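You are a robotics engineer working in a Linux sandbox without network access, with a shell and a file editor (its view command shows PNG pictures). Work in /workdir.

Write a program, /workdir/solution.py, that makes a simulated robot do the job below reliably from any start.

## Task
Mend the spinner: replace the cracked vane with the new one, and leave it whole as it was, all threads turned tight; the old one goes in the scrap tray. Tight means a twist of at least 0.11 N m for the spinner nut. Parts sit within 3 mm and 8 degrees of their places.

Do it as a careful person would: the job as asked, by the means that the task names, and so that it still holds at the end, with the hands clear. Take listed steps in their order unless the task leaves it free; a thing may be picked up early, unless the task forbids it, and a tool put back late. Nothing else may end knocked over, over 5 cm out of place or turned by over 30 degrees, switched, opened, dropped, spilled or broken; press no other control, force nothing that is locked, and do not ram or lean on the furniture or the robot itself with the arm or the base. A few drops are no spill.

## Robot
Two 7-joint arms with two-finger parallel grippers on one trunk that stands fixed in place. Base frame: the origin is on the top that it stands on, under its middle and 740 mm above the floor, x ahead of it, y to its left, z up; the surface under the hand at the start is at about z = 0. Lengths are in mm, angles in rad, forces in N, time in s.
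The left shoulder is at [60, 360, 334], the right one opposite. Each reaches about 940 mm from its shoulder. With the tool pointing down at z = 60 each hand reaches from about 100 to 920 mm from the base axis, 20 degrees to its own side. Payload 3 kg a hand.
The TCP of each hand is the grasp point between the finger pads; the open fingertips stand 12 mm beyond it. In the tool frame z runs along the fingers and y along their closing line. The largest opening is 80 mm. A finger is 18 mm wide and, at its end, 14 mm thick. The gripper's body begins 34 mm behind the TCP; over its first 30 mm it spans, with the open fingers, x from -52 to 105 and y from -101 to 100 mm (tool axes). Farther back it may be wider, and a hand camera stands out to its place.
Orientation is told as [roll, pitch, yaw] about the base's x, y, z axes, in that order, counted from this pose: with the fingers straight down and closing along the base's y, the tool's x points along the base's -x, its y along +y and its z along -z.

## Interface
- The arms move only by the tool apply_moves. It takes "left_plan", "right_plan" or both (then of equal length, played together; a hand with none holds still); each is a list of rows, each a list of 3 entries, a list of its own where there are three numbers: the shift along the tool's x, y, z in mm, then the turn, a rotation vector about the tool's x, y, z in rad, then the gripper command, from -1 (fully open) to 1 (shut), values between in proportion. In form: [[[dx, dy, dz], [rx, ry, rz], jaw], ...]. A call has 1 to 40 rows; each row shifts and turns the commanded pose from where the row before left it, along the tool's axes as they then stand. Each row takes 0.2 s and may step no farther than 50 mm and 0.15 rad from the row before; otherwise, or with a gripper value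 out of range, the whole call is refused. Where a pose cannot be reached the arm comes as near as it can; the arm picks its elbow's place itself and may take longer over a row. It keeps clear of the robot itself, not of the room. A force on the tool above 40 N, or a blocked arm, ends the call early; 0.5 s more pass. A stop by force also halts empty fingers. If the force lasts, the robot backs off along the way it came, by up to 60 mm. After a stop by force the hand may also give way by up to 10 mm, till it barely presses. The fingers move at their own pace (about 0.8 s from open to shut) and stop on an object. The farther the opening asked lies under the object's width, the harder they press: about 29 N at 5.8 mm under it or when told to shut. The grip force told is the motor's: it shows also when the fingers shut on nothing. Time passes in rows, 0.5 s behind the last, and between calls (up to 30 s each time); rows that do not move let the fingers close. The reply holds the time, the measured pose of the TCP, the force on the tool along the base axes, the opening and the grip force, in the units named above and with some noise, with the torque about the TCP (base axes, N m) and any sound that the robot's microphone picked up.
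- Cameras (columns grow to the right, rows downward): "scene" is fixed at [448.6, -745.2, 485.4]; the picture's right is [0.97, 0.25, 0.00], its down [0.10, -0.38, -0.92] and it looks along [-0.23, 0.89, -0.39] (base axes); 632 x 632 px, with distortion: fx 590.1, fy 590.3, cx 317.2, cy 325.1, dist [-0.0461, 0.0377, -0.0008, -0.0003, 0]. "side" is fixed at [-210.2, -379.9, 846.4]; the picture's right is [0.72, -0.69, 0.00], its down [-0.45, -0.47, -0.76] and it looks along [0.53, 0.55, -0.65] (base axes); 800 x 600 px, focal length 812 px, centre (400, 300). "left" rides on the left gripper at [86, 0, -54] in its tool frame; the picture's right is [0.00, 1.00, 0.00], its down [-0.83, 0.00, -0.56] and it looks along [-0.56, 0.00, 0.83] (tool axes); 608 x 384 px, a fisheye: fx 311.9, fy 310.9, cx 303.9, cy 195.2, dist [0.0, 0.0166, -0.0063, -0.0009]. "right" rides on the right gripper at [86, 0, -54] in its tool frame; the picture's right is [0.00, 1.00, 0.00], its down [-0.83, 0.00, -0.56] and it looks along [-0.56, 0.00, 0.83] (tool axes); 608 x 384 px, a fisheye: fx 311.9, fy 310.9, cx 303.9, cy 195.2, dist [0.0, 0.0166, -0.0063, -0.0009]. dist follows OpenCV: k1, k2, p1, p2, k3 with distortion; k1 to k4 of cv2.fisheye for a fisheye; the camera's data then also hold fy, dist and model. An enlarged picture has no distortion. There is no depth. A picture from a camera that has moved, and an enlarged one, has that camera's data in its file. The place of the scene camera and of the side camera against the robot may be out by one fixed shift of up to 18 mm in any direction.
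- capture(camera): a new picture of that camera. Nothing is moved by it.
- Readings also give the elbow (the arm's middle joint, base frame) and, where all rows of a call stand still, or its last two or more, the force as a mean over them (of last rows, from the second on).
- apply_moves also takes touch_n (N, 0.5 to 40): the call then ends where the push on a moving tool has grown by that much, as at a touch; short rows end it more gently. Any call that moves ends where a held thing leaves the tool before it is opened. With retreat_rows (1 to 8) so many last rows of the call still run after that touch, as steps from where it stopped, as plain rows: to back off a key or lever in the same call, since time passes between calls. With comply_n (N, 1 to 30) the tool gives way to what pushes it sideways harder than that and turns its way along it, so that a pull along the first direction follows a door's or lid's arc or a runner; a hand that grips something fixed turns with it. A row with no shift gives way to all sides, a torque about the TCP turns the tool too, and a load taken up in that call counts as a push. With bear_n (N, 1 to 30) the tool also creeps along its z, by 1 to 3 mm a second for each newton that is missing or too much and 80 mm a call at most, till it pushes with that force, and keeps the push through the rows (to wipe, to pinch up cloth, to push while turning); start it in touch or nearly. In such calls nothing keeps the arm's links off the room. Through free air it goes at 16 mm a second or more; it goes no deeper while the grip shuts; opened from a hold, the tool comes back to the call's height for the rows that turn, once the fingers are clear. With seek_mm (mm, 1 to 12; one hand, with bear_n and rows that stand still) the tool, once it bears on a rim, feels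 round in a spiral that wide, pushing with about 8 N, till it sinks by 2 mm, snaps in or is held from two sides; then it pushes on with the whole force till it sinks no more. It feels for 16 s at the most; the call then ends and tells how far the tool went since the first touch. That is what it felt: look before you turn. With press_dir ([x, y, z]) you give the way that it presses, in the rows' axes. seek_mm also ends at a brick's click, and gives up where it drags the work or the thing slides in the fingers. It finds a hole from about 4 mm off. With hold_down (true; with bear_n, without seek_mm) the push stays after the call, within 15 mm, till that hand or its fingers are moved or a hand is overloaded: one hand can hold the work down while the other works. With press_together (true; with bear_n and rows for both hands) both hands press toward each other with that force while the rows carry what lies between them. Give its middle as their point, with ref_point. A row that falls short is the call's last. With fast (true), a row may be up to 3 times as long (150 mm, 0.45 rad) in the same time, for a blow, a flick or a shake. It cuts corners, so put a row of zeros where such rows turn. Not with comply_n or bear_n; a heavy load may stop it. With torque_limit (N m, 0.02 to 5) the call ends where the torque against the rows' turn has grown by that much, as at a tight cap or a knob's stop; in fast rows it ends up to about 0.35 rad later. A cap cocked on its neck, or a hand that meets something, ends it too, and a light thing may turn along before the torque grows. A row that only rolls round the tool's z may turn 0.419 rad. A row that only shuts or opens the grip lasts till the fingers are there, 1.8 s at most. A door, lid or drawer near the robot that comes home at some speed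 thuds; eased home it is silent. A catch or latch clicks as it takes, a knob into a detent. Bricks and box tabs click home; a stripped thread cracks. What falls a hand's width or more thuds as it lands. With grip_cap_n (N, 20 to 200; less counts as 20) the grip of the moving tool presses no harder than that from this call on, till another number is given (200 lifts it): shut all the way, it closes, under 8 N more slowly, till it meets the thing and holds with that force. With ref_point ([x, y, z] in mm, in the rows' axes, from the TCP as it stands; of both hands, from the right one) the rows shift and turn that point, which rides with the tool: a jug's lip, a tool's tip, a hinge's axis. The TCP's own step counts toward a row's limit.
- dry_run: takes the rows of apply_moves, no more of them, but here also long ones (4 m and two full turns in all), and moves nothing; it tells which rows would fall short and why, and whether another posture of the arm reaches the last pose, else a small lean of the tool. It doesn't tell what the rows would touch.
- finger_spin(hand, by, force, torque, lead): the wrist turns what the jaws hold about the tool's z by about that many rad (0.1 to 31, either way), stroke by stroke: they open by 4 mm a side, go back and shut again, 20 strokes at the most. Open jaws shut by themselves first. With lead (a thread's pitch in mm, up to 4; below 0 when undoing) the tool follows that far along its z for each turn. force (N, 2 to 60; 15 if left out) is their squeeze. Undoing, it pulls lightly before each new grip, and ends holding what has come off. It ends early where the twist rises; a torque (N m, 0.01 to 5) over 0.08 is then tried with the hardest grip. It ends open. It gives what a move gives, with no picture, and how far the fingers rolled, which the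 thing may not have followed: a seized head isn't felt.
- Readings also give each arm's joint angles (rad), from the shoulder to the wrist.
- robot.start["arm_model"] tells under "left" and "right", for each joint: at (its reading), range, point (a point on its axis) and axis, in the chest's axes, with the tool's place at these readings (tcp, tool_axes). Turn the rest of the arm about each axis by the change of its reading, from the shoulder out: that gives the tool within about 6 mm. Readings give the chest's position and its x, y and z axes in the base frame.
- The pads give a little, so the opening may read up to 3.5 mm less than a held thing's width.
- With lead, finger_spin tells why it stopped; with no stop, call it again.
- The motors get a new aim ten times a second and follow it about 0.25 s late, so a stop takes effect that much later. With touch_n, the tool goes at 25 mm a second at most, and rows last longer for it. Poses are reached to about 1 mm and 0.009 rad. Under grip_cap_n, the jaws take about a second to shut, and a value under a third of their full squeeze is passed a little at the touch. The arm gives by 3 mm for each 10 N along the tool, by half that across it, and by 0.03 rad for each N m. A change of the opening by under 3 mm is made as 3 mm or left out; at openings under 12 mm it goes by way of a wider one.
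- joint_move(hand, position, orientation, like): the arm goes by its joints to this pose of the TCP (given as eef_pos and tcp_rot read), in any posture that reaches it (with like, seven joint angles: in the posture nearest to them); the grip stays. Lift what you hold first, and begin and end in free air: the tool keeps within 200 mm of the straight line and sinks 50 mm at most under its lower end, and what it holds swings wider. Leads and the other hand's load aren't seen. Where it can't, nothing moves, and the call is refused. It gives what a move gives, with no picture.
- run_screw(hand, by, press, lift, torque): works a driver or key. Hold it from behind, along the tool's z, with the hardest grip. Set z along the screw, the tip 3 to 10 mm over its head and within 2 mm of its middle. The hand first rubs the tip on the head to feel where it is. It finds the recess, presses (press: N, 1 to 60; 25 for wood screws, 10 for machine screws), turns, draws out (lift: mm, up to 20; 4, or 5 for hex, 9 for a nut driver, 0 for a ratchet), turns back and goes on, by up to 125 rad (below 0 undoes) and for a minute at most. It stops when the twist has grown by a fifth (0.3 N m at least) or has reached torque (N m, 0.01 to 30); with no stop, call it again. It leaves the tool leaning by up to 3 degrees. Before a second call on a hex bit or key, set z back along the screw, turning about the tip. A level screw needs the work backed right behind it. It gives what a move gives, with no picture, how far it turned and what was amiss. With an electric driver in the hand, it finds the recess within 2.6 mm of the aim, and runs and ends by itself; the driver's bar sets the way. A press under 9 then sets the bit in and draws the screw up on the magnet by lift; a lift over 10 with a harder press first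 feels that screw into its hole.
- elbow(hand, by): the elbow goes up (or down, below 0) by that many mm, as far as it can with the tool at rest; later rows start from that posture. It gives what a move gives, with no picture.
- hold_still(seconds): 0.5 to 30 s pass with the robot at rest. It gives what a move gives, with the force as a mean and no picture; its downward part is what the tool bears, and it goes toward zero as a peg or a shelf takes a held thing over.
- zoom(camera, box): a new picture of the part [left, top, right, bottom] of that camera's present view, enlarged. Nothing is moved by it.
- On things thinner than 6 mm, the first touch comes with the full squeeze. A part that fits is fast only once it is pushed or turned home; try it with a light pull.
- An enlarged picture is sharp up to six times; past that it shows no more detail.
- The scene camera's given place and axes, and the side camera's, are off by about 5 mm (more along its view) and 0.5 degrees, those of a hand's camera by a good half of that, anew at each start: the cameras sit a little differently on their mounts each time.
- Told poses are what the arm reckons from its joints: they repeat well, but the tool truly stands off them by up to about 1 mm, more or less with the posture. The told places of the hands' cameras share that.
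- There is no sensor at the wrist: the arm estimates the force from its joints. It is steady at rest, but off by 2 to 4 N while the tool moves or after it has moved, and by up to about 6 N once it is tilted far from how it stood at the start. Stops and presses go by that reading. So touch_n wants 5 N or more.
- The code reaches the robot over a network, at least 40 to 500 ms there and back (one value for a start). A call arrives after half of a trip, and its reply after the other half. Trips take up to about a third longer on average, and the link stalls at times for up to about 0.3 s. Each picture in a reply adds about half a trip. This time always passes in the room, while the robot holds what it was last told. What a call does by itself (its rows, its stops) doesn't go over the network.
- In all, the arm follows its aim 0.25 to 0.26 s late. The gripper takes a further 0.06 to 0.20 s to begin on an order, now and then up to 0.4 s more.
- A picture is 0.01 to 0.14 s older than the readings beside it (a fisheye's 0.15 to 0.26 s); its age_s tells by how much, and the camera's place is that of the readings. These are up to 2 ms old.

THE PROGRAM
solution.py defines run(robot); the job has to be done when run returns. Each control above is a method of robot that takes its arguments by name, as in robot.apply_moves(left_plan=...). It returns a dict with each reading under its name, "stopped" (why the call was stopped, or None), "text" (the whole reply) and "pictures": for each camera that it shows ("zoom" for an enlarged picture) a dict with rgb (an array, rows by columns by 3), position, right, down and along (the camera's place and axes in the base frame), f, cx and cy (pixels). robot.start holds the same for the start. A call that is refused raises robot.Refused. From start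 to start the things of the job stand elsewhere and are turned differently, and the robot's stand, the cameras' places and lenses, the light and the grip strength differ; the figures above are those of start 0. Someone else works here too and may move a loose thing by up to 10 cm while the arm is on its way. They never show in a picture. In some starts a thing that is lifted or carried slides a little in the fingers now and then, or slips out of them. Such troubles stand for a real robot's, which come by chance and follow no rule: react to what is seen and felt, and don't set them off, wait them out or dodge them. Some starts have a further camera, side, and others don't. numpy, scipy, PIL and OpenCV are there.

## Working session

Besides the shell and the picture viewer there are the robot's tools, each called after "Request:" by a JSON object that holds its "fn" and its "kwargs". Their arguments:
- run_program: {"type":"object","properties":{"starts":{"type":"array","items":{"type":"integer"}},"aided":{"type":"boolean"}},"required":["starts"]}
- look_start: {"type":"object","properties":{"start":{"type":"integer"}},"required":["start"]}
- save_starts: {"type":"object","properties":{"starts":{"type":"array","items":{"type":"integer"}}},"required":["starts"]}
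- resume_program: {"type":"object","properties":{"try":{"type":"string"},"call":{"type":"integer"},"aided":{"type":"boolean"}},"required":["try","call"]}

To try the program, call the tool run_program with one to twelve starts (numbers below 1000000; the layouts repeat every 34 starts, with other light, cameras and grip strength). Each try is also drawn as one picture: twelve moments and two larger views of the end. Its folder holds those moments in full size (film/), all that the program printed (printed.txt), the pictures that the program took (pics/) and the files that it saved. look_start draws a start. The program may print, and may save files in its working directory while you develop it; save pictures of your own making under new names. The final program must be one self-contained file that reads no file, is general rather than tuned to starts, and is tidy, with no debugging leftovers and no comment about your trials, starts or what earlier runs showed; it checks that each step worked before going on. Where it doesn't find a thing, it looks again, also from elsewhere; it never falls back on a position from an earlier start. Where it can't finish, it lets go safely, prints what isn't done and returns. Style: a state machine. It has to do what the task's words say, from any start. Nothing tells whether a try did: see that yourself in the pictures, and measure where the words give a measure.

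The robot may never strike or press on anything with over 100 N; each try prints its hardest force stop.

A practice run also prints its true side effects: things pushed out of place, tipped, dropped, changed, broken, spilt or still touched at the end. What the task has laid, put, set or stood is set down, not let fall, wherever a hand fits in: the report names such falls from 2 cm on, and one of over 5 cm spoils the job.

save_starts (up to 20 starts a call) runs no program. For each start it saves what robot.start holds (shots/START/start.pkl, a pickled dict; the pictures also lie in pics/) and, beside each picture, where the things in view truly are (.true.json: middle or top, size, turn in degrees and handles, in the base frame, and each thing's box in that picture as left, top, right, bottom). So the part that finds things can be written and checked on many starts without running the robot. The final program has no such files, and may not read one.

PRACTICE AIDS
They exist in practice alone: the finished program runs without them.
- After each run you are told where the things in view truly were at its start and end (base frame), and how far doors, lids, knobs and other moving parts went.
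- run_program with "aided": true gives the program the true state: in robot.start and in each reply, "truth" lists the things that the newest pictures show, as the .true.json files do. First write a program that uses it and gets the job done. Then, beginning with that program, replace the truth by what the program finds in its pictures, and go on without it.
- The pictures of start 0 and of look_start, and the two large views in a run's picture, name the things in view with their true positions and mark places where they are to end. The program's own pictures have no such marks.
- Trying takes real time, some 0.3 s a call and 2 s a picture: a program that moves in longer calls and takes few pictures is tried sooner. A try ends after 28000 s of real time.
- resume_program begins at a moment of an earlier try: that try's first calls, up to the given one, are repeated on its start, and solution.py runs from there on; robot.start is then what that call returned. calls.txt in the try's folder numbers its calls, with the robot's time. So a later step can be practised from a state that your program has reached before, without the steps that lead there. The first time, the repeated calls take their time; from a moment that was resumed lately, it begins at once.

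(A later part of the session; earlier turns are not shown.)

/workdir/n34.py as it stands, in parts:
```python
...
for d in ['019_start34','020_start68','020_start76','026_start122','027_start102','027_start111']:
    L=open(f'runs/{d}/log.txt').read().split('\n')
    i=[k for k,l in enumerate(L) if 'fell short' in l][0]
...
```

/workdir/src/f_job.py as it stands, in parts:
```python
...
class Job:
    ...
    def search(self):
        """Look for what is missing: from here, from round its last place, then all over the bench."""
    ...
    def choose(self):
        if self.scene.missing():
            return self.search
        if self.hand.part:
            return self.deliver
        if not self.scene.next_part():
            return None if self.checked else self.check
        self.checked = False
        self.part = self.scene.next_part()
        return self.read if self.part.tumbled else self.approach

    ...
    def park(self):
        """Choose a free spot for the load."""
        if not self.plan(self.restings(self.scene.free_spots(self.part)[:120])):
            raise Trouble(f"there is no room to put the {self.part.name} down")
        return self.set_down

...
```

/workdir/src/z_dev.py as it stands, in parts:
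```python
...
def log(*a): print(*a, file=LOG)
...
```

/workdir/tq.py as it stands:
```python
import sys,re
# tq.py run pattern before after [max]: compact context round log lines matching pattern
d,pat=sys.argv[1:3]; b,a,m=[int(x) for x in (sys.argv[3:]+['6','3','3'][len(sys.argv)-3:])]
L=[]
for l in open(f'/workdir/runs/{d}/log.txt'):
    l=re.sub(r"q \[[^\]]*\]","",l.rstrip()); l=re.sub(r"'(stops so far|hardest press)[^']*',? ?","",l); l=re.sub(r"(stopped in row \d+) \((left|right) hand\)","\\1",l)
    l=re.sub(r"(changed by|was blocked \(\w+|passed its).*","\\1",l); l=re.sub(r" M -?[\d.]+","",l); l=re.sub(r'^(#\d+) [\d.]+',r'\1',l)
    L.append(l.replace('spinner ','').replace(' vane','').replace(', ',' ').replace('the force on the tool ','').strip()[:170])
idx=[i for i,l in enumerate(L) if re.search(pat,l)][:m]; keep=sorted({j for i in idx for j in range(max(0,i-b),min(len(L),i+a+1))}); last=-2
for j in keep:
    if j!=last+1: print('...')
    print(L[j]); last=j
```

Request:
{"fn": "run_program", "kwargs": {"starts": [102,111,122,112,113,148,149,150,151,155,158,159], "aided": true}}

```text
start 102: the program ran to its end; ended at 518 s after 274 calls; force stops 0; side effects: none; picture: runs/028_start102/film.png
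truly, at the start (base frame, mm): spinner foot middle [260.0, 123.0, 108.0], turned -63.0 degrees; red vane middle [260.0, 123.0, 62.0], turned -63.0 degrees; vane spacer middle [260.0, 123.0, 89.0], turned -63.0 degrees; new vane middle [314.0, 359.0, 29.0], turned -87.0 degrees; vane spacer middle [260.0, 123.0, 143.0], turned -63.0 degrees; green vane middle [260.0, 123.0, 170.0], turned -63.0 degrees; thrust washer middle [260.0, 123.0, 194.0], turned -63.0 degrees; spinner nut middle [260.0, 123.0, 208.0], turned -63.0 degrees; cracked vane middle [260.0, 123.0, 116.0], turned -63.0 degrees; scrap top [346.0, -153.0, 4.0], turned -104.0 degrees; spinner leaflet middle [571.0, 104.0, 133.0], turned -88.0 degrees; scrap tray middle [346.0, -153.0, 15.0], turned -104.0 degrees
truly, at the end (base frame, mm): spinner foot middle [262.0, 123.0, 108.0], turned -64.0 degrees; red vane middle [262.0, 123.0, 62.0], turned -64.0 degrees; vane spacer middle [262.0, 123.0, 89.0], turned -64.0 degrees; new vane middle [262.0, 123.0, 116.0], turned -64.0 degrees; vane spacer middle [262.0, 123.0, 143.0], turned -54.0 degrees; green vane middle [262.0, 122.0, 170.0], turned -65.0 degrees; thrust washer middle [262.0, 122.0, 194.0], turned -46.0 degrees; spinner nut middle [262.0, 123.0, 208.0], turned 148.0 degrees; cracked vane middle [351.0, -152.0, 24.0], turned -71.0 degrees; scrap top [346.0, -153.0, 4.0], turned -104.0 degrees
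The spinner is mended.

start 111: the program ran to its end; ended at 550 s after 279 calls; force stops 0; side effects: none; picture: runs/028_start111/film.png
truly, at the start (base frame, mm): spinner foot middle [299.0, 78.0, 108.0], turned -41.0 degrees; red vane middle [299.0, 78.0, 62.0], turned -41.0 degrees; vane spacer middle [299.0, 78.0, 89.0], turned -41.0 degrees; new vane middle [320.0, 367.0, 29.0], turned -93.0 degrees; vane spacer middle [299.0, 78.0, 143.0], turned -41.0 degrees; green vane middle [299.0, 78.0, 170.0], turned -41.0 degrees; thrust washer middle [299.0, 78.0, 194.0], turned -41.0 degrees; spinner nut middle [299.0, 78.0, 208.0], turned -41.0 degrees; cracked vane middle [299.0, 78.0, 116.0], turned -41.0 degrees; scrap top [333.0, -170.0, 4.0], turned -100.0 degrees; spinner leaflet middle [549.0, 86.0, 133.0], turned -94.0 degrees
truly, at the end (base frame, mm): spinner foot middle [296.0, 76.0, 108.0], turned -37.0 degrees; red vane middle [296.0, 76.0, 62.0], turned -37.0 degrees; vane spacer middle [296.0, 76.0, 89.0], turned -37.0 degrees; new vane middle [297.0, 76.0, 116.0], turned -36.0 degrees; vane spacer middle [297.0, 76.0, 143.0], turned -56.0 degrees; green vane middle [297.0, 76.0, 170.0], turned -36.0 degrees; thrust washer middle [297.0, 76.0, 194.0], turned 45.0 degrees; spinner nut middle [296.0, 76.0, 208.0], turned 165.0 degrees; cracked vane middle [338.0, -170.0, 24.0], turned -50.0 degrees; scrap top [333.0, -170.0, 4.0], turned -100.0 degrees
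The spinner is mended.

start 122: the program ran to its end; ended at 483 s after 269 calls; force stops 0; side effects: none; picture: runs/028_start122/film.png
truly, at the start (base frame, mm): spinner foot middle [329.0, 115.0, 108.0], turned -53.0 degrees; red vane middle [329.0, 115.0, 62.0], turned -53.0 degrees; vane spacer middle [329.0, 115.0, 89.0], turned -53.0 degrees; new vane middle [341.0, 396.0, 29.0], turned -97.0 degrees; vane spacer middle [329.0, 115.0, 143.0], turned -53.0 degrees; green vane middle [329.0, 115.0, 170.0], turned -53.0 degrees; thrust washer middle [329.0, 115.0, 194.0], turned -53.0 degrees; spinner nut middle [329.0, 115.0, 208.0], turned -53.0 degrees; cracked vane middle [329.0, 115.0, 116.0], turned -53.0 degrees; scrap top [314.0, -170.0, 4.0], turned -76.0 degrees; spinner leaflet middle [552.0, 101.0, 133.0], turned -97.0 degrees; vane board middle [341.0, 396.0, 12.0], turned -97.0 degrees
truly, at the end (base frame, mm): spinner foot middle [325.0, 117.0, 108.0], turned -38.0 degrees; red vane middle [325.0, 117.0, 62.0], turned -38.0 degrees; vane spacer middle [325.0, 117.0, 89.0], turned -38.0 degrees; new vane middle [325.0, 117.0, 116.0], turned -38.0 degrees; vane spacer middle [325.0, 117.0, 143.0], turned -38.0 degrees; green vane middle [325.0, 117.0, 170.0], turned -39.0 degrees; thrust washer middle [325.0, 117.0, 194.0], turned -63.0 degrees; spinner nut middle [325.0, 117.0, 208.0], turned -42.0 degrees; cracked vane middle [317.0, -166.0, 24.0], turned -39.0 degrees; scrap top [314.0, -170.0, 4.0], turned -76.0 degrees
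The spinner is mended.

start 112: the program ran to its end; ended at 556 s after 262 calls; force stops 0; side effects: none; picture: runs/028_start112/film.png
truly, at the start (base frame, mm): spinner foot middle [281.0, 0.0, 108.0], turned -146.0 degrees; red vane middle [281.0, 0.0, 62.0], turned -146.0 degrees; vane spacer middle [281.0, 0.0, 89.0], turned -146.0 degrees; new vane middle [313.0, 354.0, 29.0], turned -90.0 degrees; vane spacer middle [281.0, 0.0, 143.0], turned -146.0 degrees; green vane middle [281.0, 0.0, 170.0], turned -146.0 degrees; thrust washer middle [281.0, 0.0, 194.0], turned -146.0 degrees; spinner nut middle [281.0, 0.0, 208.0], turned -146.0 degrees; cracked vane middle [281.0, 0.0, 116.0], turned -146.0 degrees; scrap top [310.0, -206.0, 4.0], turned -84.0 degrees; spinner leaflet middle [558.0, 87.0, 133.0], turned -90.0 degrees; scrap tray middle [310.0, -206.0, 15.0], turned -84.0 degrees
truly, at the end (base frame, mm): spinner foot middle [278.0, -1.0, 108.0], turned -155.0 degrees; red vane middle [278.0, -2.0, 62.0], turned -155.0 degrees; vane spacer middle [278.0, -2.0, 89.0], turned -155.0 degrees; new vane middle [279.0, -2.0, 116.0], turned -155.0 degrees; vane spacer middle [279.0, -2.0, 143.0], turned -156.0 degrees; green vane middle [278.0, -2.0, 170.0], turned -156.0 degrees; thrust washer middle [279.0, -2.0, 194.0], turned -154.0 degrees; spinner nut middle [278.0, -1.0, 208.0], turned -70.0 degrees; cracked vane middle [313.0, -204.0, 24.0], turned 162.0 degrees; scrap top [310.0, -206.0, 4.0], turned -84.0 degrees
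The spinner is mended.

start 113: the program ran to its end; ended at 894 s after 463 calls; force stops 0; side effects: none; picture: runs/028_start113/film.png
truly, at the start (base frame, mm): spinner foot middle [227.0, 20.0, 108.0], turned -28.0 degrees; red vane middle [227.0, 20.0, 62.0], turned -28.0 degrees; vane spacer middle [227.0, 20.0, 89.0], turned -28.0 degrees; new vane middle [339.0, 329.0, 29.0], turned -94.0 degrees; vane spacer middle [227.0, 20.0, 143.0], turned -28.0 degrees; green vane middle [227.0, 20.0, 170.0], turned -28.0 degrees; thrust washer middle [227.0, 20.0, 194.0], turned -28.0 degrees; spinner nut middle [227.0, 20.0, 208.0], turned -28.0 degrees; cracked vane middle [227.0, 20.0, 116.0], turned -28.0 degrees; scrap top [293.0, -176.0, 4.0], turned -89.0 degrees; spinner leaflet middle [565.0, 45.0, 133.0], turned -94.0 degrees
truly, at the end (base frame, mm): spinner foot middle [227.0, 21.0, 108.0], turned -22.0 degrees; red vane middle [227.0, 21.0, 62.0], turned -22.0 degrees; vane spacer middle [227.0, 21.0, 89.0], turned -22.0 degrees; new vane middle [227.0, 21.0, 116.0], turned 158.0 degrees; vane spacer middle [227.0, 21.0, 143.0], turned -2.0 degrees; green vane middle [227.0, 20.0, 170.0], turned -22.0 degrees; thrust washer middle [227.0, 21.0, 194.0], turned -47.0 degrees; spinner nut middle [227.0, 21.0, 208.0], turned 72.0 degrees; cracked vane middle [298.0, -175.0, 24.0], turned -40.0 degrees; scrap top [293.0, -176.0, 4.0], turned -89.0 degrees
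The spinner is mended.

start 148: the program ran to its end; ended at 538 s after 269 calls; force stops 0; side effects: none; picture: runs/028_start148/film.png
truly, at the start (base frame, mm): spinner foot middle [126.0, 30.0, 108.0], turned -86.0 degrees; red vane middle [126.0, 30.0, 62.0], turned -86.0 degrees; vane spacer middle [126.0, 30.0, 89.0], turned -86.0 degrees; new vane middle [313.0, 315.0, 29.0], turned -88.0 degrees; vane spacer middle [126.0, 30.0, 143.0], turned -86.0 degrees; green vane middle [126.0, 30.0, 170.0], turned -86.0 degrees; thrust washer middle [126.0, 30.0, 194.0], turned -86.0 degrees; spinner nut middle [126.0, 30.0, 208.0], turned -86.0 degrees; cracked vane middle [126.0, 30.0, 116.0], turned -86.0 degrees; scrap top [315.0, -165.0, 4.0], turned -103.0 degrees; spinner leaflet middle [570.0, 59.0, 133.0], turned -88.0 degrees
truly, at the end (base frame, mm): spinner foot middle [127.0, 28.0, 108.0], turned -90.0 degrees; red vane middle [127.0, 28.0, 62.0], turned -90.0 degrees; vane spacer middle [127.0, 28.0, 89.0], turned -90.0 degrees; new vane middle [127.0, 28.0, 116.0], turned -90.0 degrees; vane spacer middle [127.0, 28.0, 143.0], turned -95.0 degrees; green vane middle [127.0, 29.0, 170.0], turned -90.0 degrees; thrust washer middle [127.0, 29.0, 194.0], turned -169.0 degrees; spinner nut middle [127.0, 28.0, 208.0], turned -142.0 degrees; cracked vane middle [320.0, -164.0, 24.0], turned -69.0 degrees; scrap top [315.0, -165.0, 4.0], turned -103.0 degrees
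The spinner is mended.

start 149: the program ran to its end; ended at 713 s after 387 calls; force stops 0; side effects: none; picture: runs/028_start149/film.png
truly, at the start (base frame, mm): spinner foot middle [221.0, 78.0, 108.0], turned -89.0 degrees; red vane middle [221.0, 78.0, 62.0], turned -89.0 degrees; vane spacer middle [221.0, 78.0, 89.0], turned -89.0 degrees; new vane middle [315.0, 310.0, 29.0], turned -89.0 degrees; vane spacer middle [221.0, 78.0, 143.0], turned -89.0 degrees; green vane middle [221.0, 78.0, 170.0], turned -89.0 degrees; thrust washer middle [221.0, 78.0, 194.0], turned -89.0 degrees; spinner nut middle [221.0, 78.0, 208.0], turned -89.0 degrees; cracked vane middle [221.0, 78.0, 116.0], turned -89.0 degrees; scrap top [342.0, -164.0, 4.0], turned -91.0 degrees; spinner leaflet middle [565.0, 48.0, 133.0], turned -89.0 degrees
truly, at the end (base frame, mm): spinner foot middle [225.0, 79.0, 108.0], turned -50.0 degrees; red vane middle [226.0, 79.0, 62.0], turned -50.0 degrees; vane spacer middle [226.0, 79.0, 89.0], turned -50.0 degrees; new vane middle [226.0, 79.0, 116.0], turned -50.0 degrees; vane spacer middle [226.0, 79.0, 143.0], turned -14.0 degrees; green vane middle [226.0, 80.0, 170.0], turned -50.0 degrees; thrust washer middle [226.0, 80.0, 194.0], turned -130.0 degrees; spinner nut middle [225.0, 79.0, 208.0], turned 30.0 degrees; cracked vane middle [349.0, -163.0, 24.0], turned -50.0 degrees; scrap top [342.0, -164.0, 4.0], turned -91.0 degrees
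lift: the new vane slipped out of the fingers
fit: the spacer slipped out of the fingers
fit: the green vane did not slide down the rod
fit: the washer did not slide down the rod
fit: the washer did not slide down the rod
fit: the washer did not slide down the rod
fit: the washer did not slide down the rod
fit: the washer did not slide down the rod
fit: the washer did not slide down the rod
The spinner is mended.

start 150: the program ran to its end; ended at 551 s after 279 calls; force stops 0; side effects: none; picture: runs/028_start150/film.png
truly, at the start (base frame, mm): spinner foot middle [254.0, 28.0, 108.0], turned -115.0 degrees; red vane middle [254.0, 28.0, 62.0], turned -115.0 degrees; vane spacer middle [254.0, 28.0, 89.0], turned -115.0 degrees; new vane middle [342.0, 345.0, 29.0], turned -98.0 degrees; vane spacer middle [254.0, 28.0, 143.0], turned -115.0 degrees; green vane middle [254.0, 28.0, 170.0], turned -115.0 degrees; thrust washer middle [254.0, 28.0, 194.0], turned -115.0 degrees; spinner nut middle [254.0, 28.0, 208.0], turned -115.0 degrees; cracked vane middle [254.0, 28.0, 116.0], turned -115.0 degrees; scrap top [307.0, -190.0, 4.0], turned -86.0 degrees; spinner leaflet middle [549.0, 48.0, 133.0], turned -98.0 degrees; scrap tray middle [307.0, -190.0, 15.0], turned -86.0 degrees
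truly, at the end (base frame, mm): spinner foot middle [254.0, 27.0, 108.0], turned -116.0 degrees; red vane middle [254.0, 27.0, 62.0], turned -116.0 degrees; vane spacer middle [254.0, 27.0, 89.0], turned -116.0 degrees; new vane middle [254.0, 26.0, 116.0], turned -116.0 degrees; vane spacer middle [254.0, 27.0, 143.0], turned -119.0 degrees; green vane middle [254.0, 27.0, 170.0], turned -116.0 degrees; thrust washer middle [254.0, 27.0, 194.0], turned -112.0 degrees; spinner nut middle [254.0, 27.0, 208.0], turned -16.0 degrees; cracked vane middle [311.0, -192.0, 24.0], turned -70.0 degrees; scrap top [307.0, -190.0, 4.0], turned -86.0 degrees
The spinner is mended.

start 151: the program ran to its end; ended at 537 s after 266 calls; force stops 0; side effects: none; picture: runs/028_start151/film.png
truly, at the start (base frame, mm): spinner foot middle [345.0, 107.0, 108.0], turned -53.0 degrees; red vane middle [345.0, 107.0, 62.0], turned -53.0 degrees; vane spacer middle [345.0, 107.0, 89.0], turned -53.0 degrees; new vane middle [306.0, 338.0, 29.0], turned -88.0 degrees; vane spacer middle [345.0, 107.0, 143.0], turned -53.0 degrees; green vane middle [345.0, 107.0, 170.0], turned -53.0 degrees; thrust washer middle [345.0, 107.0, 194.0], turned -53.0 degrees; spinner nut middle [345.0, 107.0, 208.0], turned -53.0 degrees; cracked vane middle [345.0, 107.0, 116.0], turned -53.0 degrees; scrap top [342.0, -209.0, 4.0], turned -87.0 degrees; spinner leaflet middle [561.0, 80.0, 133.0], turned -88.0 degrees
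truly, at the end (base frame, mm): spinner foot middle [344.0, 106.0, 108.0], turned -54.0 degrees; red vane middle [345.0, 106.0, 62.0], turned -53.0 degrees; vane spacer middle [345.0, 106.0, 89.0], turned -53.0 degrees; new vane middle [344.0, 107.0, 116.0], turned -53.0 degrees; vane spacer middle [345.0, 106.0, 143.0], turned -69.0 degrees; green vane middle [344.0, 107.0, 170.0], turned -53.0 degrees; thrust washer middle [344.0, 106.0, 194.0], turned -63.0 degrees; spinner nut middle [344.0, 106.0, 208.0], turned -39.0 degrees; cracked vane middle [347.0, -207.0, 24.0], turned -41.0 degrees; scrap top [342.0, -209.0, 4.0], turned -87.0 degrees
The spinner is mended.

start 155: the program ran to its end; ended at 623 s after 264 calls; force stops 0; side effects: none; picture: runs/028_start155/film.png
truly, at the start (base frame, mm): spinner foot middle [310.0, -6.0, 108.0], turned -83.0 degrees; red vane middle [310.0, -6.0, 62.0], turned -83.0 degrees; vane spacer middle [310.0, -6.0, 89.0], turned -83.0 degrees; new vane middle [315.0, 278.0, 29.0], turned -89.0 degrees; vane spacer middle [310.0, -6.0, 143.0], turned -83.0 degrees; green vane middle [310.0, -6.0, 170.0], turned -83.0 degrees; thrust washer middle [310.0, -6.0, 194.0], turned -83.0 degrees; spinner nut middle [310.0, -6.0, 208.0], turned -83.0 degrees; cracked vane middle [310.0, -6.0, 116.0], turned -83.0 degrees; scrap top [347.0, -235.0, 4.0], turned -94.0 degrees; spinner leaflet middle [563.0, 14.0, 133.0], turned -90.0 degrees
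truly, at the end (base frame, mm): spinner foot middle [310.0, -5.0, 108.0], turned -85.0 degrees; red vane middle [310.0, -5.0, 62.0], turned -85.0 degrees; vane spacer middle [310.0, -5.0, 89.0], turned -85.0 degrees; new vane middle [310.0, -6.0, 116.0], turned -85.0 degrees; vane spacer middle [310.0, -5.0, 143.0], turned -85.0 degrees; green vane middle [310.0, -5.0, 170.0], turned -86.0 degrees; thrust washer middle [310.0, -5.0, 194.0], turned -106.0 degrees; spinner nut middle [310.0, -5.0, 208.0], turned -28.0 degrees; cracked vane middle [353.0, -235.0, 24.0], turned -60.0 degrees; scrap top [347.0, -235.0, 4.0], turned -94.0 degrees
The spinner is mended.

start 158: the program ran to its end; ended at 499 s after 261 calls; force stops 0; side effects: none; picture: runs/028_start158/film.png
truly, at the start (base frame, mm): spinner foot middle [206.0, 109.0, 108.0], turned -118.0 degrees; red vane middle [206.0, 109.0, 62.0], turned -118.0 degrees; vane spacer middle [206.0, 109.0, 89.0], turned -118.0 degrees; new vane middle [336.0, 344.0, 29.0], turned -95.0 degrees; vane spacer middle [206.0, 109.0, 143.0], turned -118.0 degrees; green vane middle [206.0, 109.0, 170.0], turned -118.0 degrees; thrust washer middle [206.0, 109.0, 194.0], turned -118.0 degrees; spinner nut middle [206.0, 109.0, 208.0], turned -118.0 degrees; cracked vane middle [206.0, 109.0, 116.0], turned -118.0 degrees; scrap top [290.0, -165.0, 4.0], turned -99.0 degrees; vane board middle [335.0, 345.0, 12.0], turned -95.0 degrees; spinner leaflet middle [555.0, 57.0, 133.0], turned -96.0 degrees
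truly, at the end (base frame, mm): spinner foot middle [205.0, 108.0, 108.0], turned -117.0 degrees; red vane middle [205.0, 108.0, 62.0], turned -117.0 degrees; vane spacer middle [205.0, 108.0, 89.0], turned -117.0 degrees; new vane middle [205.0, 109.0, 116.0], turned -117.0 degrees; vane spacer middle [205.0, 108.0, 143.0], turned -117.0 degrees; green vane middle [205.0, 108.0, 170.0], turned -117.0 degrees; thrust washer middle [205.0, 108.0, 194.0], turned -127.0 degrees; spinner nut middle [205.0, 108.0, 208.0], turned -81.0 degrees; cracked vane middle [295.0, -164.0, 24.0], turned -50.0 degrees; scrap top [291.0, -165.0, 4.0], turned -99.0 degrees
The spinner is mended.

start 159: the program ran to its end; ended at 536 s after 279 calls; force stops 0; side effects: none; picture: runs/028_start159/film.png
truly, at the start (base frame, mm): spinner foot middle [185.0, 23.0, 108.0], turned -116.0 degrees; red vane middle [185.0, 23.0, 62.0], turned -116.0 degrees; vane spacer middle [185.0, 23.0, 89.0], turned -116.0 degrees; new vane middle [306.0, 352.0, 29.0], turned -87.0 degrees; vane spacer middle [185.0, 23.0, 143.0], turned -116.0 degrees; green vane middle [185.0, 23.0, 170.0], turned -116.0 degrees; thrust washer middle [185.0, 23.0, 194.0], turned -116.0 degrees; spinner nut middle [185.0, 23.0, 208.0], turned -116.0 degrees; cracked vane middle [185.0, 23.0, 116.0], turned -116.0 degrees; scrap top [349.0, -216.0, 4.0], turned -101.0 degrees; spinner leaflet middle [563.0, 97.0, 133.0], turned -88.0 degrees; scrap tray middle [349.0, -216.0, 15.0], turned -101.0 degrees
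truly, at the end (base frame, mm): spinner foot middle [185.0, 24.0, 108.0], turned -114.0 degrees; red vane middle [184.0, 24.0, 62.0], turned -114.0 degrees; vane spacer middle [184.0, 24.0, 89.0], turned -114.0 degrees; new vane middle [185.0, 24.0, 116.0], turned -114.0 degrees; vane spacer middle [184.0, 24.0, 143.0], turned -104.0 degrees; green vane middle [184.0, 24.0, 170.0], turned -113.0 degrees; thrust washer middle [184.0, 24.0, 194.0], turned -101.0 degrees; spinner nut middle [185.0, 24.0, 208.0], turned -70.0 degrees; cracked vane middle [355.0, -214.0, 24.0], turned -100.0 degrees; scrap top [349.0, -216.0, 4.0], turned -101.0 degrees
The spinner is mended.
```

```bash
cd /workdir && cat > tf.py <<'EOF'
import sys,re
# tf.py run: state sequence with the foot's true yaw changes and troubles
for d in sys.argv[1:]:
    out=[];last=None
    for l in open(f'runs/{d}/log.txt'):
        if l.startswith('=='): out.append(l[3:].strip().replace(' vane','').replace('approach','ap').replace('set_down','sd').replace('grasp','gr').replace('lift','li'))
        elif l.startswith('!!'): out.append('!!'+l[11:40].strip())
        m=re.search(r'spinner foot \[(-?\d+), (-?\d+), -?\d+, (-?\d+), (-?\d+)',l)
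        if m: out.append('<F %s %s y%s t%s>'%m.groups())
    s=[];p=None
    for o in out:
        w=o.split()
        if not o.startswith(('<','!')):
            if w[-1]==p: o=w[0]
            p=w[-1]
        s.append(o)
    print(d,' '.join(s)); print()
EOF
python3 tf.py 028_start149 028_start113 027_start105 028_start122
```

```text
028_start149 survey nut search ap gr <F 223 78 y-89 t1> unscrew <F 226 76 y-83 t1> <F 227 80 y-67 t1> <F 225 80 y-60 t1> <F 223 79 y-53 t0> <F 225 79 y-51 t0> <F 225 79 y-49 t0> li park sd ap washer gr li park sd ap green gr li park sd ap spacer gr li park sd ap cracked gr li scrap sd ap new gr li !!the new vane slipped out of t recover search read ap gr li fit verify ap spacer gr li fit !!the spacer slipped out of the recover search ap gr li fit ap green gr li fit !!the green vane did not slide recover li fit verify ap washer gr li fit !!the washer did not slide down recover li fit !!the washer did not slide down recover li fit !!the washer did not slide down recover li fit !!the washer did not slide down recover li fit !!the washer did not slide down recover li fit !!the washer did not slide down recover li fit ap nut gr li fit screw tighten check finish

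028_start113 survey nut search ap gr unscrew <F 228 21 y-25 t0> <F 227 22 y-23 t0> <F 227 21 y-21 t0> li park sd ap washer gr li park sd ap green gr li park sd ap spacer gr li park sd ap cracked gr li scrap sd ap new gr li park sd ap gr li park sd ap gr li park sd ap gr li park sd ap gr li park sd ap gr li park sd ap gr li park sd ap gr li park sd ap gr li park sd ap gr li fit verify ap spacer search search ap gr li fit ap green gr li fit verify ap washer gr li fit ap nut gr li fit screw tighten check finish

027_start105 survey nut search ap gr unscrew <F 300 28 y-109 t0> li park sd ap washer gr li park sd ap green gr li park sd ap spacer gr li park sd ap cracked gr li scrap sd ap new gr li fit verify ap spacer search search ap gr li park sd ap gr li park sd ap gr li park sd ap gr li park sd ap gr li fit ap green gr li fit verify ap washer gr li fit park sd ap gr li fit ap nut gr li fit screw tighten check finish

028_start122 survey nut search ap gr unscrew <F 328 114 y-49 t0> <F 330 115 y-44 t1> <F 328 116 y-38 t1> <F 327 117 y-36 t0> li park sd ap washer gr li park sd ap green gr li park sd ap spacer gr li park sd ap cracked gr li scrap sd ap new gr li fit verify ap spacer gr li fit ap green gr li fit verify ap washer gr li fit ap nut gr li fit screw <F 325 117 y-36 t0> tighten <F 325 117 y-38 t0> check finish
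```

```bash
cd /workdir && awk '/== grasp nut/{c++} c==1' runs/028_start149/log.txt | head -28 | sed -e 's/ q \[[^]]*\]//' -e 's/spinner //g' -e 's/ vane//g' | cut -c1-170 | grep -v 'low spacer.*NOPE'; echo; awk '/== approach nut/{c++} c==1' runs/028_start149/log.txt | head -8 | cut -c1-200
```

```text
== grasp nut
#18 26.7 r [224.4, 78.9, 254.3] [-0.002, 0.0, 1.943] F [-3.0, 2.2, 0.3] M -0.12 o 35.4 
#19 29.1 r [224.7, 79.2, 214.3] [-0.004, 0.0, 1.951] F [0.0, 1.8, 1.9] M -0.05 o 35.4 
#20 30.2 r [223.7, 78.9, 214.2] [-0.002, 0.0, 1.953] F [-2.5, 1.4, 1.8] M -0.07 o 25.3 
      >> foot [223, 78, 109, -89, 1]; red [222, 78, 63, -89, 1]; low spacer [222, 78, 89, -89, 1]; spacer [223, 78, 143, -89, 1]; green [224, 78, 170, -89, 1]; thrust was
== unscrew nut
#21 32.5 r [224.2, 78.7, 213.9] [0.004, 0.002, 2.183] F [-1.9, -1.7, 2.2] M -0.12 o 24.8 
      >> foot [226, 76, 109, -83, 1]; red [226, 75, 62, -83, 1]; low spacer [226, 75, 89, -83, 1]; spacer [226, 76, 143, -83, 1]; green [226, 76, 170, -83, 1]; thrust was
#22 34.5 r [225.7, 78.6, 214.3] [0.004, -0.004, -1.777] F [1.3, 1.4, 2.0] M 0.09 o 24.3 
      >> foot [227, 80, 109, -67, 1]; red [228, 80, 63, -67, 1]; low spacer [227, 80, 90, -67, 1]; spacer [227, 81, 143, -67, 1]; green [227, 81, 170, -67, 1]; thrust was
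#23 41.2 r [224.8, 80.4, 216.6] [0.002, 0.003, -1.78] F [-0.5, 6.0, 3.2] M -0.05 o 24.3 
      >> foot [225, 80, 110, -60, 1]; red [225, 81, 63, -60, 1]; low spacer [225, 80, 90, -60, 1]; spacer [225, 79, 144, -60, 1]; green [225, 79, 171, -60, 1]; thrust was
#24 48.1 r [223.9, 79.2, 216.3] [-0.002, 0.002, -1.78] F [-4.3, 0.1, 2.3] M -0.07 o 24.3 
      >> foot [223, 79, 109, -53, 0]; red [223, 79, 62, -53, 0]; low spacer [223, 79, 89, -53, 0]; spacer [224, 80, 143, -53, 0]; green [224, 80, 170, -53, 0]; thrust was
#25 54.9 r [224.9, 78.1, 216.9] [0.0, -0.002, -1.777] F [-2.4, -1.4, 2.9] M -0.01 o 24.3 
      >> foot [225, 79, 109, -51, 0]; red [225, 79, 62, -51, 0]; low spacer [225, 79, 89, -51, 0]; spacer [225, 79, 143, -51, 0]; green [225, 79, 170, -51, 0]; thrust was
#26 62.0 r [225.2, 78.7, 217.6] [0.002, 0.002, -1.777] F [1.5, -0.2, 2.4] M 0.02 o 24.3 
      >> thrust washer [225, 78, 194, -45, 0]; nut [225, 78, 211, 112, 0]
#27 68.8 r [225.2, 79.3, 219.0] [0.002, 0.003, -1.785] F [0.0, 0.9, 1.6] M -0.02 o 24.3 
      >> red [225, 78, 62, -49, 0]; low spacer [225, 78, 89, -49, 0]; spacer [225, 78, 143, -49, 0]; green [225, 78, 170, -49, 0]; nut [225, 79, 212, 40, 0]; cracked [225
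#28 75.8 r [225.2, 79.9, 219.4] [0.004, 0.001, -1.777] F [2.0, 2.0, -0.2] M 0.02 o 24.3 
      >> foot [225, 79, 108, -49, 0]; nut [225, 79, 213, -32, 0]
#29 82.5 r [224.8, 79.6, 220.3] [0.002, 0.003, -1.777] F [-1.6, 5.5, 1.2] M -0.03 o 24.3 
      >> thrust washer [224, 78, 194, -43, 0]; nut [225, 78, 214, -104, 0]
#30 89.2 r [225.0, 79.9, 220.5] [0.003, 0.005, -1.78] F [1.0, 4.2, 2.6] M -0.03 o 24.3 
      >> nut [225, 79, 214, -177, 0]
#31 94.4 r [224.5, 79.1, 220.8] [0.002, -0.002, 0.703] F [-0.4, 1.4, 1.4] M -0.04 o 24.3 
      >> nut [225, 80, 214, -108, 0]

== approach nut
   plan ('right', 0.0, [[221, 74, 214, 111, 0]])
#14 19.3 r [329.8, 40.0, 399.8] [-0.005, 0.592, 0.0] F [-1.6, 1.3, 0.8] M 0.16 o 35.4 q [0.2, 0.0, 0.6, 1.9, 0.4, 1.7, 0.8] 
#15 23.8 r [220.9, 73.7, 254.6] [-0.003, 0.0, 1.944] F [-3.2, 2.7, 2.4] M -0.01 o 35.4 q [0.5, -0.2, 0.7, 2.5, 0.2, 0.8, -0.9] 
      >> vane board [314, 310, 12, -89, 0]
   @16 align True [224.4, 79.2, 0.0] y-88.5 t0.0 ERR [3.4, 1.2, 0.0] 0.5 sh [0.48, 0.49]
   @17 tip None [224.4, 79.2, 0.0] y-88.5 t0.0 ERR [3.4, 1.2, 0.0] 0.5 sh [0.36]
== grasp nut
```

```bash
cd /workdir && python3 tq.py 028_start149 'washer did not' 12 2 2 | cut -c1-150; echo; grep -E 'tip|inspect washer|lower' runs/028_start149/log.txt | tail -32 | cut -c1-130
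```

```text
...
#262 r [225.9 85.3 255.7] [-0.002 -0.007 1.957] F [-2.2 0.6 -0.6] o 25.9
>> thrust washer [227 82 247 -70 0]
#263 r [224.7 85.2 231.3] [0.003 -0.004 1.957] F [0.2 2.4 1.6] o 25.9
>> thrust washer [226 82 222 -70 0]
#264 r [225.6 84.6 230.7] [0.005 -0.004 1.957] F [-0.9 2.8 1.9] o 25.9
#265 r [225.5 84.6 230.7] [-0.002 0.003 1.965] F [-0.3 1.2 2.2] o 25.9
>> thrust washer [227 81 222 -69 1]
#266 r [225.2 85.4 213.3] [0.0 -0.007 1.957] F [-3.0 -0.8 0.5] o 25.9  ['stopped in row 3: changed by
>> thrust washer [227 82 204 -70 1]
lower 14.214073046401126
#267 r [224.8 85.1 213.2] [0.0 -0.007 1.957] F [-2.0 -0.4 2.0] o 25.9  ['stopped in row 1: changed by
lower 14.114073046401103
!! TROUBLE the washer did not slide down the rod
== recover washer
== lift washer
...
@271 align True [228.8 79.2 0.0] y-47.7 t0.0 ERR [3.8 0.2 0.0] 1.3 sh [0.65 0.59]
@272 tip None [228.8 79.2 0.0] y-47.7 t0.0 ERR [3.8 0.2 0.0] 1.3 sh [0.31 0.3]
@273 inspect washer True [231.4 74.1 246.1] y-97.3 t1.3 ERR [2.4 -2.9 4.6] hold [6.4 -1.8 9.1] sh [0.82]
#274 r [226.7 85.7 255.3] [0.004 -0.016 1.609] F [-0.2 0.8 0.9] o 25.9
>> thrust washer [227 82 246 -90 1]
#275 r [226.7 85.2 231.2] [0.002 -0.017 1.609] F [-1.9 2.9 1.7] o 25.9
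>> thrust washer [227 82 222 -90 1]
#276 r [226.7 84.6 213.0] [0.002 -0.016 1.609] F [-3.0 3.0 1.4] o 25.9  ['stopped in row 3: changed by
>> thrust washer [227 81 204 -89 2]
lower 13.742854640462866
#277 r [226.9 84.9 213.1] [0.002 -0.014 1.609] F [-2.1 1.3 2.4] o 25.9  ['stopped in row 1: changed by
lower 13.84285464046286
!! TROUBLE the washer did not slide down the rod
== recover washer
== lift washer

   @235 tip None [227.9, 78.3, 0.0] y-47.8 t0.0 ERR [2.9, -0.7, 0.0] 1.2 sh [0.47]
   lower 5.836706293560269
   lower -0.45508184397399987
   @260 tip None [229.3, 79.8, 0.0] y-47.8 t0.0 ERR [4.3, 0.8, 0.0] 1.2 sh [0.36, 0.27]
   @261 inspect washer True [231.9, 72.1, 246.5] y-77.9 t0.7 ERR [2.9, -1.9, 4.0] hold [6.5, -1.7, 9.1] sh [0.78]
   lower 14.214073046401126
   lower 14.114073046401103
   @272 tip None [228.8, 79.2, 0.0] y-47.7 t0.0 ERR [3.8, 0.2, 0.0] 1.3 sh [0.31, 0.3]
   @273 inspect washer True [231.4, 74.1, 246.1] y-97.3 t1.3 ERR [2.4, -2.9, 4.6] hold [6.4, -1.8, 9.1] sh [0.82]
   lower 13.742854640462866
   lower 13.84285464046286
   @282 tip None [228.0, 81.4, 0.0] y-47.9 t0.0 ERR [3.0, 2.4, 0.0] 1.1 sh [0.36, 0.3]
   @283 inspect washer True [234.8, 75.6, 244.0] y-57.6 t1.9 ERR [2.8, -1.4, 4.5] hold [7.0, -1.8, 10.7] sh [0.78]
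   lower 29.3972353766014
   lower 29.3972353766014
   @293 tip None [228.0, 82.1, 0.0] y-47.8 t0.0 ERR [3.0, 3.1, 0.0] 1.2 sh [0.4, 0.34]
   @294 inspect washer True [234.1, 80.0, 244.0] y-38.0 t0.9 ERR [3.1, -0.0, 3.5] hold [7.1, -1.8, 10.6] sh [0.74]
   lower 14.283386999979484
   lower 14.283386999979484
   @303 tip None [228.8, 77.8, 0.0] y-47.6 t0.0 ERR [3.8, -1.2, 0.0] 1.4 sh [0.32, 0.31]
   @304 inspect washer True [227.7, 76.0, 244.0] y-117.5 t0.3 ERR [0.7, -3.0, 4.5] hold [6.9, -1.8, 10.7] sh [0.8]
   lower 13.694220260653822
   lower 4.294220260653844
   @315 tip None [227.2, 83.1, 0.0] y-48.1 t0.0 ERR [2.2, 4.1, 0.0] 0.9 sh [0.37, 0.42]
   @316 inspect washer True [236.0, 78.9, 244.3] y-18.0 t0.5 ERR [3.0, 1.9, 3.8] hold [7.0, -1.7, 10.7] sh [0.77]
   lower 14.001002672378632
   lower 13.801002672378644
   @325 tip None [227.9, 77.0, 0.0] y-47.8 t0.0 ERR [2.9, -2.0, 0.0] 1.2 sh [0.36, 0.32]
   @326 inspect washer True [224.3, 77.4, 243.4] y-137.9 t0.4 ERR [-0.7, -2.6, 3.9] hold [6.9, -1.7, 10.8] sh [0.77]
   lower -0.5305003986378551
   @352 tip None [225.7, 79.6, 0.0] y-48.1 t0.0 ERR [0.7, 0.6, 0.0] 0.9 sh [0.72, 0.56]
   lower -0.5023675971120269
```

```bash
cd /workdir && awk '/== approach new/{c++} c>=1 && c<=3' runs/028_start113/log.txt | grep -E '==|plan|dry|inspect' | cut -c1-200; echo; awk '/== approach spacer/{c++} c>=2 && c<=4' runs/027_start105/log.txt | grep -E '==|plan|dry|inspect|locate' | cut -c1-200
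```

```text
== approach new vane
   plan ('left', 6.7, [[342, 325, 49, -4, 30]])
== grasp new vane
== lift new vane
== park new vane
   plan ('left', 5.3, [[251, 174, 40, -60, 30]])
== set_down new vane
   @133 inspect new vane True [251.3, 174.1, 33.4] y-149.9 t0.5 ERR [0.3, 0.1, -1.6] 0.1 hold [-19.9, 0.3, 36.1] sh [0.79]
== approach new vane
   plan ('right', 7.0, [[251, 175, 39, 120, 15]])
== grasp new vane
== lift new vane
== park new vane
   plan ('right', 6.2, [[501, -300, 39, 40, 15]])
== set_down new vane
   @155 inspect new vane True [501.9, -298.9, 33.7] y133.9 t0.7 ERR [0.9, 1.1, -1.3] -0.1 hold [-10.2, -0.1, 38.5] sh [0.86]
== approach new vane
   plan ('right', 6.1, [[503, -299, 38, 44, 0]])
== grasp new vane
== lift new vane
== park new vane
   plan ('right', 7.1, [[400, -25, 38, 40, 0]])
== set_down new vane
   @174 inspect new vane True [400.2, -25.2, 33.0] y133.5 t0.5 ERR [1.2, 0.8, -1.0] -0.5 hold [-0.6, -0.1, 39.3] sh [0.88]

== approach spacer
   plan ('left', 6.5, [[376, 175, 16, 0, 15]])
   @147 locate spacer [383.8, 176.8, 8.7] y180.0 t89.9 ERR [-45.2, 38.8, 1.8] true tilt 0 score 0.00 sh [0.0, 0.0, 0.1]
== search spacer
   @149 locate spacer [290.3, 103.5, 8.9] y106.3 t89.6 ERR [-145.4, -43.4, 1.9] true tilt 0 score 0.00 sh [0.05, 0.08, -0.01]
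   @150 locate spacer [443.9, 100.0, 8.7] y150.0 t90.0 ERR [11.4, -51.1, 1.7] true tilt 0 score 0.00 sh [0.0, 0.0, -0.01]
   @151 locate spacer [393.2, 197.9, 8.1] y150.6 t89.3 ERR [-39.2, 46.8, 1.2] true tilt 0 score 0.00 sh [0.01, 0.01, 0.03]
   @152 locate spacer [275.2, 206.2, 8.7] y148.8 t88.9 ERR [-157.4, 55.2, 1.8] true tilt 0 score 0.00 sh [0.07, 0.07, -0.05]
   @153 locate spacer [263.7, 88.1, 8.8] y74.3 t89.2 ERR [-158.6, -58.8, 1.9] true tilt 0 score 0.00 sh [0.08, 0.08, -0.02]
== search spacer
   plan ('left', 0.2, [[409, 155, 290, -30, 34]])
   @157 locate spacer [430.2, 143.6, 3.3] y129.8 t0.2 ERR [1.2, -1.4, 3.3] score 0.38 sh [0.3, 0.28, 0.54]
   @158 locate spacer [525.3, 271.0, 8.7] y-165.2 t83.4 ERR [94.3, 132.6, 2.5] true tilt 0 score 0.24 sh [0.27, 0.31, 0.28]
   @159 locate spacer [427.5, -2.0, 8.7] y150.0 t90.0 ERR [2.0, -140.9, 1.7] true tilt 0 score 0.00 sh [0.0, 0.0, -0.01]
   @160 locate spacer [511.4, 266.8, 7.3] y-164.9 t83.5 ERR [80.4, 128.4, 1.1] true tilt 0 score 0.25 sh [0.32, 0.31, 0.25]
   @161 locate spacer [487.0, 258.8, 7.6] y-164.2 t84.6 ERR [55.9, 120.4, 1.2] true tilt 0 score 0.27 sh [0.57, 0.53, 0.27]
== approach spacer
   plan ('left', 6.4, [[431, 143, 13, 0, 0]])
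   @165 locate spacer [429.8, 145.3, 1.4] y129.8 t1.0 ERR [0.8, 0.3, 1.4] score 0.45 sh [0.41, 0.34, 0.53]
== grasp spacer
   @168 locate spacer [430.0, 145.4, 0.4] y129.8 t0.9 ERR [1.0, 0.4, 0.4] score 0.40 sh [0.87, 0.46]
== lift spacer
== park spacer
   plan ('left', 2.9, [[200, -100, 13, -180, 0]])
== set_down spacer
   @175 inspect spacer True [200.4, -100.5, 35.3] y-49.8 t1.2 ERR [0.4, -0.5, 0.3] hold [0.3, 0.2, 13.0] sh [0.81]
   @180 locate spacer [200.1, -101.0, 1.3] y-49.8 t1.1 ERR [0.1, -1.0, 1.3] score 0.30 sh [0.33, 0.37, 0.07]
== approach spacer
   plan ('left', 6.0, [[199, -101, 13, -90, 0]])
   @184 locate spacer [201.3, -100.7, 1.5] y-49.8 t0.8 ERR [1.3, -0.7, 1.5] score 0.31 sh [0.27, 0.36, 0.08]
== grasp spacer
   @187 locate spacer [201.5, -100.8, 0.7] y-49.8 t0.9 ERR [1.5, -0.8, 0.7] score 0.29 sh [0.83, 0.22]
== lift spacer
== park spacer
   plan ('left', 6.7, [[550, 400, 13, -120, 0]])
== set_down spacer
   @194 inspect spacer True [549.4, 401.3, 34.2] y-79.7 t1.3 ERR [0.4, 0.3, 0.2] hold [0.6, 0.3, 13.5] sh [0.79]
   @199 locate spacer [549.2, 401.4, 1.4] y-79.7 t0.8 ERR [0.2, -0.6, 1.4] score 0.33 sh [0.53, 0.39, 0.31]
```

```bash
cd /workdir && for d in runs/02[678]_* runs/019_*; do echo -n "${d#runs/} "; grep 'calibrate' $d/log.txt | sed -e 's/ *@[0-9]* calibrate//' -e 's/, / /g' | tr '\n' ' '; grep -m1 'align True' <(awk '/== approach nut/{c++} c==1' $d/log.txt) | sed -e 's/.*ERR/ERR/' -e 's/sh.*//'; done | cut -c1-150
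```

```text
026_start114  left [-2.8 1.0 4.8] sh [0.92]  right [0.5 -1.2 2.2] sh [0.92] ERR [-0.8, 0.1, 0.0] 0.1 
026_start115  left [0.7 -1.3 -2.9] sh [0.86]  right [-2.6 -0.4 8.5] sh [0.9] ERR [0.3, 0.8, 0.0] 1.0 
026_start116  left [1.3 0.7 3.2] sh [0.88]  right [0.0 -1.0 -2.1] sh [0.9] ERR [1.3, 1.5, 0.0] 0.0 
026_start117  left [0.9 -0.6 2.1] sh [0.86]  right [1.4 1.9 -5.8] sh [0.78] ERR [0.2, -1.0, 0.0] -0.1 
026_start118  left [0.1 2.2 2.4] sh [0.8]  right [2.0 4.0 -0.1] sh [0.8] ERR [-0.5, 1.0, 0.0] -0.3 
026_start119  left [-0.8 0.5 -3.5] sh [0.96]  right [-1.2 1.6 1.3] sh [0.92] ERR [1.0, 0.0, 0.0] -0.0 
026_start120  left [3.6 -1.1 -3.2] sh [0.8]  right [0.5 2.1 7.3] sh [0.84] ERR [0.4, -0.6, 0.0] 0.2 
026_start121  left [2.3 -2.8 4.3] sh [0.88]  right [-2.2 0.8 2.7] sh [0.92] ERR [0.3, -0.7, 0.0] -0.5 
026_start122  left [-0.2 0.3 1.9] sh [0.84]  right [-1.5 -0.6 5.9] sh [0.92] ERR [-1.0, 1.4, 0.0] -0.1 
026_start123  left [3.1 -0.4 0.9] sh [0.94]  right [1.3 -0.4 8.1] sh [0.9] ERR [0.2, 0.1, 0.0] 0.3 
026_start124  left [0.8 0.7 5.3] sh [0.98]  right [-3.0 0.1 4.3] sh [0.92] ERR [-0.4, 0.8, 0.0] 0.3 
026_start125  left [-2.2 -0.1 -5.0] sh [0.88]  right [0.7 0.5 6.8] sh [0.94] ERR [1.2, 0.3, 0.0] -0.5 
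027_start102  left [-0.2 -0.1 2.4] sh [0.82]  right [-3.4 1.9 -1.8] sh [0.8] ERR [1.3, 0.7, 0.0] 0.6 
027_start103  left [1.6 -0.4 -1.4] sh [0.82]  right [2.6 2.1 1.9] sh [0.84] ERR [-0.9, 0.6, 0.0] -0.6 
027_start104  left [0.4 -1.4 4.8] sh [0.96]  right [0.4 1.3 -0.1] sh [0.9] ERR [-0.6, 0.1, 0.0] -0.3 
027_start105  left [0.5 0.9 1.4] sh [1.0]  right [1.8 -1.0 1.5] sh [0.88] ERR [-0.3, 1.6, 0.0] 0.2 
027_start106  left [-2.5 -0.6 -0.9] sh [0.94]  right [2.3 1.8 -2.8] sh [0.86] ERR [-0.6, -0.8, 0.0] -0.7 
027_start107  left [-2.2 -0.1 -3.1] sh [0.82]  right [0.2 3.7 1.3] sh [0.92] ERR [-0.2, 1.3, 0.0] -0.7 
027_start108  left [-0.4 4.6 2.9] sh [0.92]  right [-2.3 1.3 0.8] sh [0.88] ERR [-0.0, 0.6, 0.0] 0.7 
027_start109  left [-1.7 1.0 -2.8] sh [0.9]  right [0.9 0.3 -2.5] sh [0.92] ERR [-0.4, 1.1, 0.0] -0.6 
027_start110  left [-0.4 -2.1 1.3] sh [0.96]  right [-0.9 1.4 1.5] sh [0.9] ERR [0.5, 0.6, 0.0] -0.0 
027_start111  left [0.4 1.6 -1.1] sh [0.84]  right [-0.2 1.1 1.1] sh [0.84] ERR [0.1, -0.8, 0.0] -0.4 
027_start154  left [2.6 1.2 4.4] sh [0.84]  right [2.8 0.8 5.1] sh [0.84] ERR [1.3, -1.0, 0.0] 0.0 
027_start157  left [-2.2 -0.5 -2.2] sh [1.0]  right [-1.1 0.0 0.4] sh [0.92] ERR [-1.4, 1.3, 0.0] 0.2 
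028_start102  left [-0.2 -0.1 2.4] sh [0.82]  right [-3.4 1.9 -1.8] sh [0.8] ERR [1.7, 0.3, 0.0] 0.6 
028_start111  left [0.4 1.6 -1.1] sh [0.84]  right [-0.2 1.1 1.1] sh [0.82] ERR [0.1, -0.9, 0.0] -0.4 
028_start112  left [0.6 2.6 -5.5] sh [0.88]  right [-0.1 2.3 -1.4] sh [0.86] ERR [-0.3, -0.3, 0.0] -0.5 
028_start113  left [-1.4 0.5 1.1] sh [0.88]  right [1.3 1.6 3.0] sh [0.88] ERR [0.6, 0.7, 0.0] -0.0 
028_start122  left [-0.2 0.3 1.9] sh [0.82]  right [-1.5 -0.6 6.0] sh [0.92] ERR [-0.8, 1.9, 0.0] -0.2 
028_start148  left [0.4 -0.2 5.9] sh [0.9]  right [0.8 -1.7 1.4] sh [0.96] ERR [0.0, 0.7, 0.0] 0.0 
028_start149  left [1.6 0.4 2.7] sh [1.0]  right [0.0 0.0 0.0] sh [0.6]  right [0.0 0.0 0.0] sh [0.64] ERR [3.4, 1.2, 0.0] 0.5 
028_start150  left [-1.4 -0.1 -0.1] sh [0.82]  right [-1.7 0.4 -5.8] sh [0.82] ERR [0.5, -0.8, 0.0] 0.1 
028_start151  left [1.8 1.8 8.2] sh [0.88]  right [1.2 -0.9 -4.2] sh [0.78] ERR [0.7, -0.2, 0.0] 0.5 
028_start155  left [-0.8 -1.1 3.1] sh [0.76]  right [-2.1 2.4 5.2] sh [0.84] ERR [-0.6, 0.6, 0.0] 0.9 
028_start158  left [-0.4 1.2 1.6] sh [0.9]  right [-2.4 -0.0 -2.8] sh [0.84] ERR [0.2, -0.9, 0.0] 0.2 
028_start159  left [-1.3 0.9 2.3] sh [0.84]  right [1.6 0.6 8.0] sh [0.88] ERR [0.6, 1.2, 0.0] -0.1 
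019_start34  left [-0.5 -2.3 3.5] sh [0.98]  right [0.1 -1.0 5.5] sh [1.0] ERR [0.9, 0.3, 0.0] 0.4 
019_start35  left [0.2 0.1 -3.7] sh [0.84]  right [-0.7 -0.8 4.7] sh [0.98] ERR [-1.1, 1.7, 0.0] -0.2 
019_start36  left [-0.6 0.2 -0.8] sh [0.74]  right [1.2 -0.5 -1.9] sh [0.9] ERR [0.6, 0.0, 0.0] -0.6 
019_start37  left [-1.7 -0.6 -2.8] sh [0.96]  right [2.3 1.9 5.5] sh [0.84] ERR [0.4, 0.3, 0.0] -0.2 
019_start38  left [2.7 2.1 2.4] sh [0.9]  right [4.4 1.2 8.0] sh [0.88] ERR [1.0, -1.3, 0.0] -0.7 
019_start39  left [2.8 -0.6 -0.8] sh [0.92]  right [-1.9 2.4 -0.3] sh [0.88] ERR [1.4, 0.1, 0.0] -0.4 
019_start40  left [0.0 0.0 0.0] sh [0.62]  left [0.1 0.9 5.9] sh [0.76]  right [-1.2 1.6 0.4] sh [0.84] ERR [0.6, 0.1, 0.0] 0.6 
019_start41  left [0.0 -1.4 -0.3] sh [0.98]  right [0.7 4.7 -1.1] sh [0.9] ERR [-0.6, 0.6, 0.0] -0.6 
019_start42  left [1.3 0.2 -2.9] sh [0.88]  right [0.6 -0.2 1.7] sh [0.92] ERR [0.7, 0.4, 0.0] -0.1 
019_start43  left [-2.3 2.6 2.2] sh [0.96]  right [2.6 2.8 0.9] sh [0.8] ERR [1.0, -0.8, 0.0] -0.8 
019_start44  left [0.5 0.1 2.0] sh [0.94]  right [-1.2 -1.6 6.3] sh [0.92] ERR [-0.4, 0.2, 0.0] -0.6 
019_start45  left [-0.0 1.8 2.1] sh [0.86]  right [1.6 -1.1 -2.1] sh [0.86] ERR [-0.6, 0.6, 0.0] 0.2 
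```

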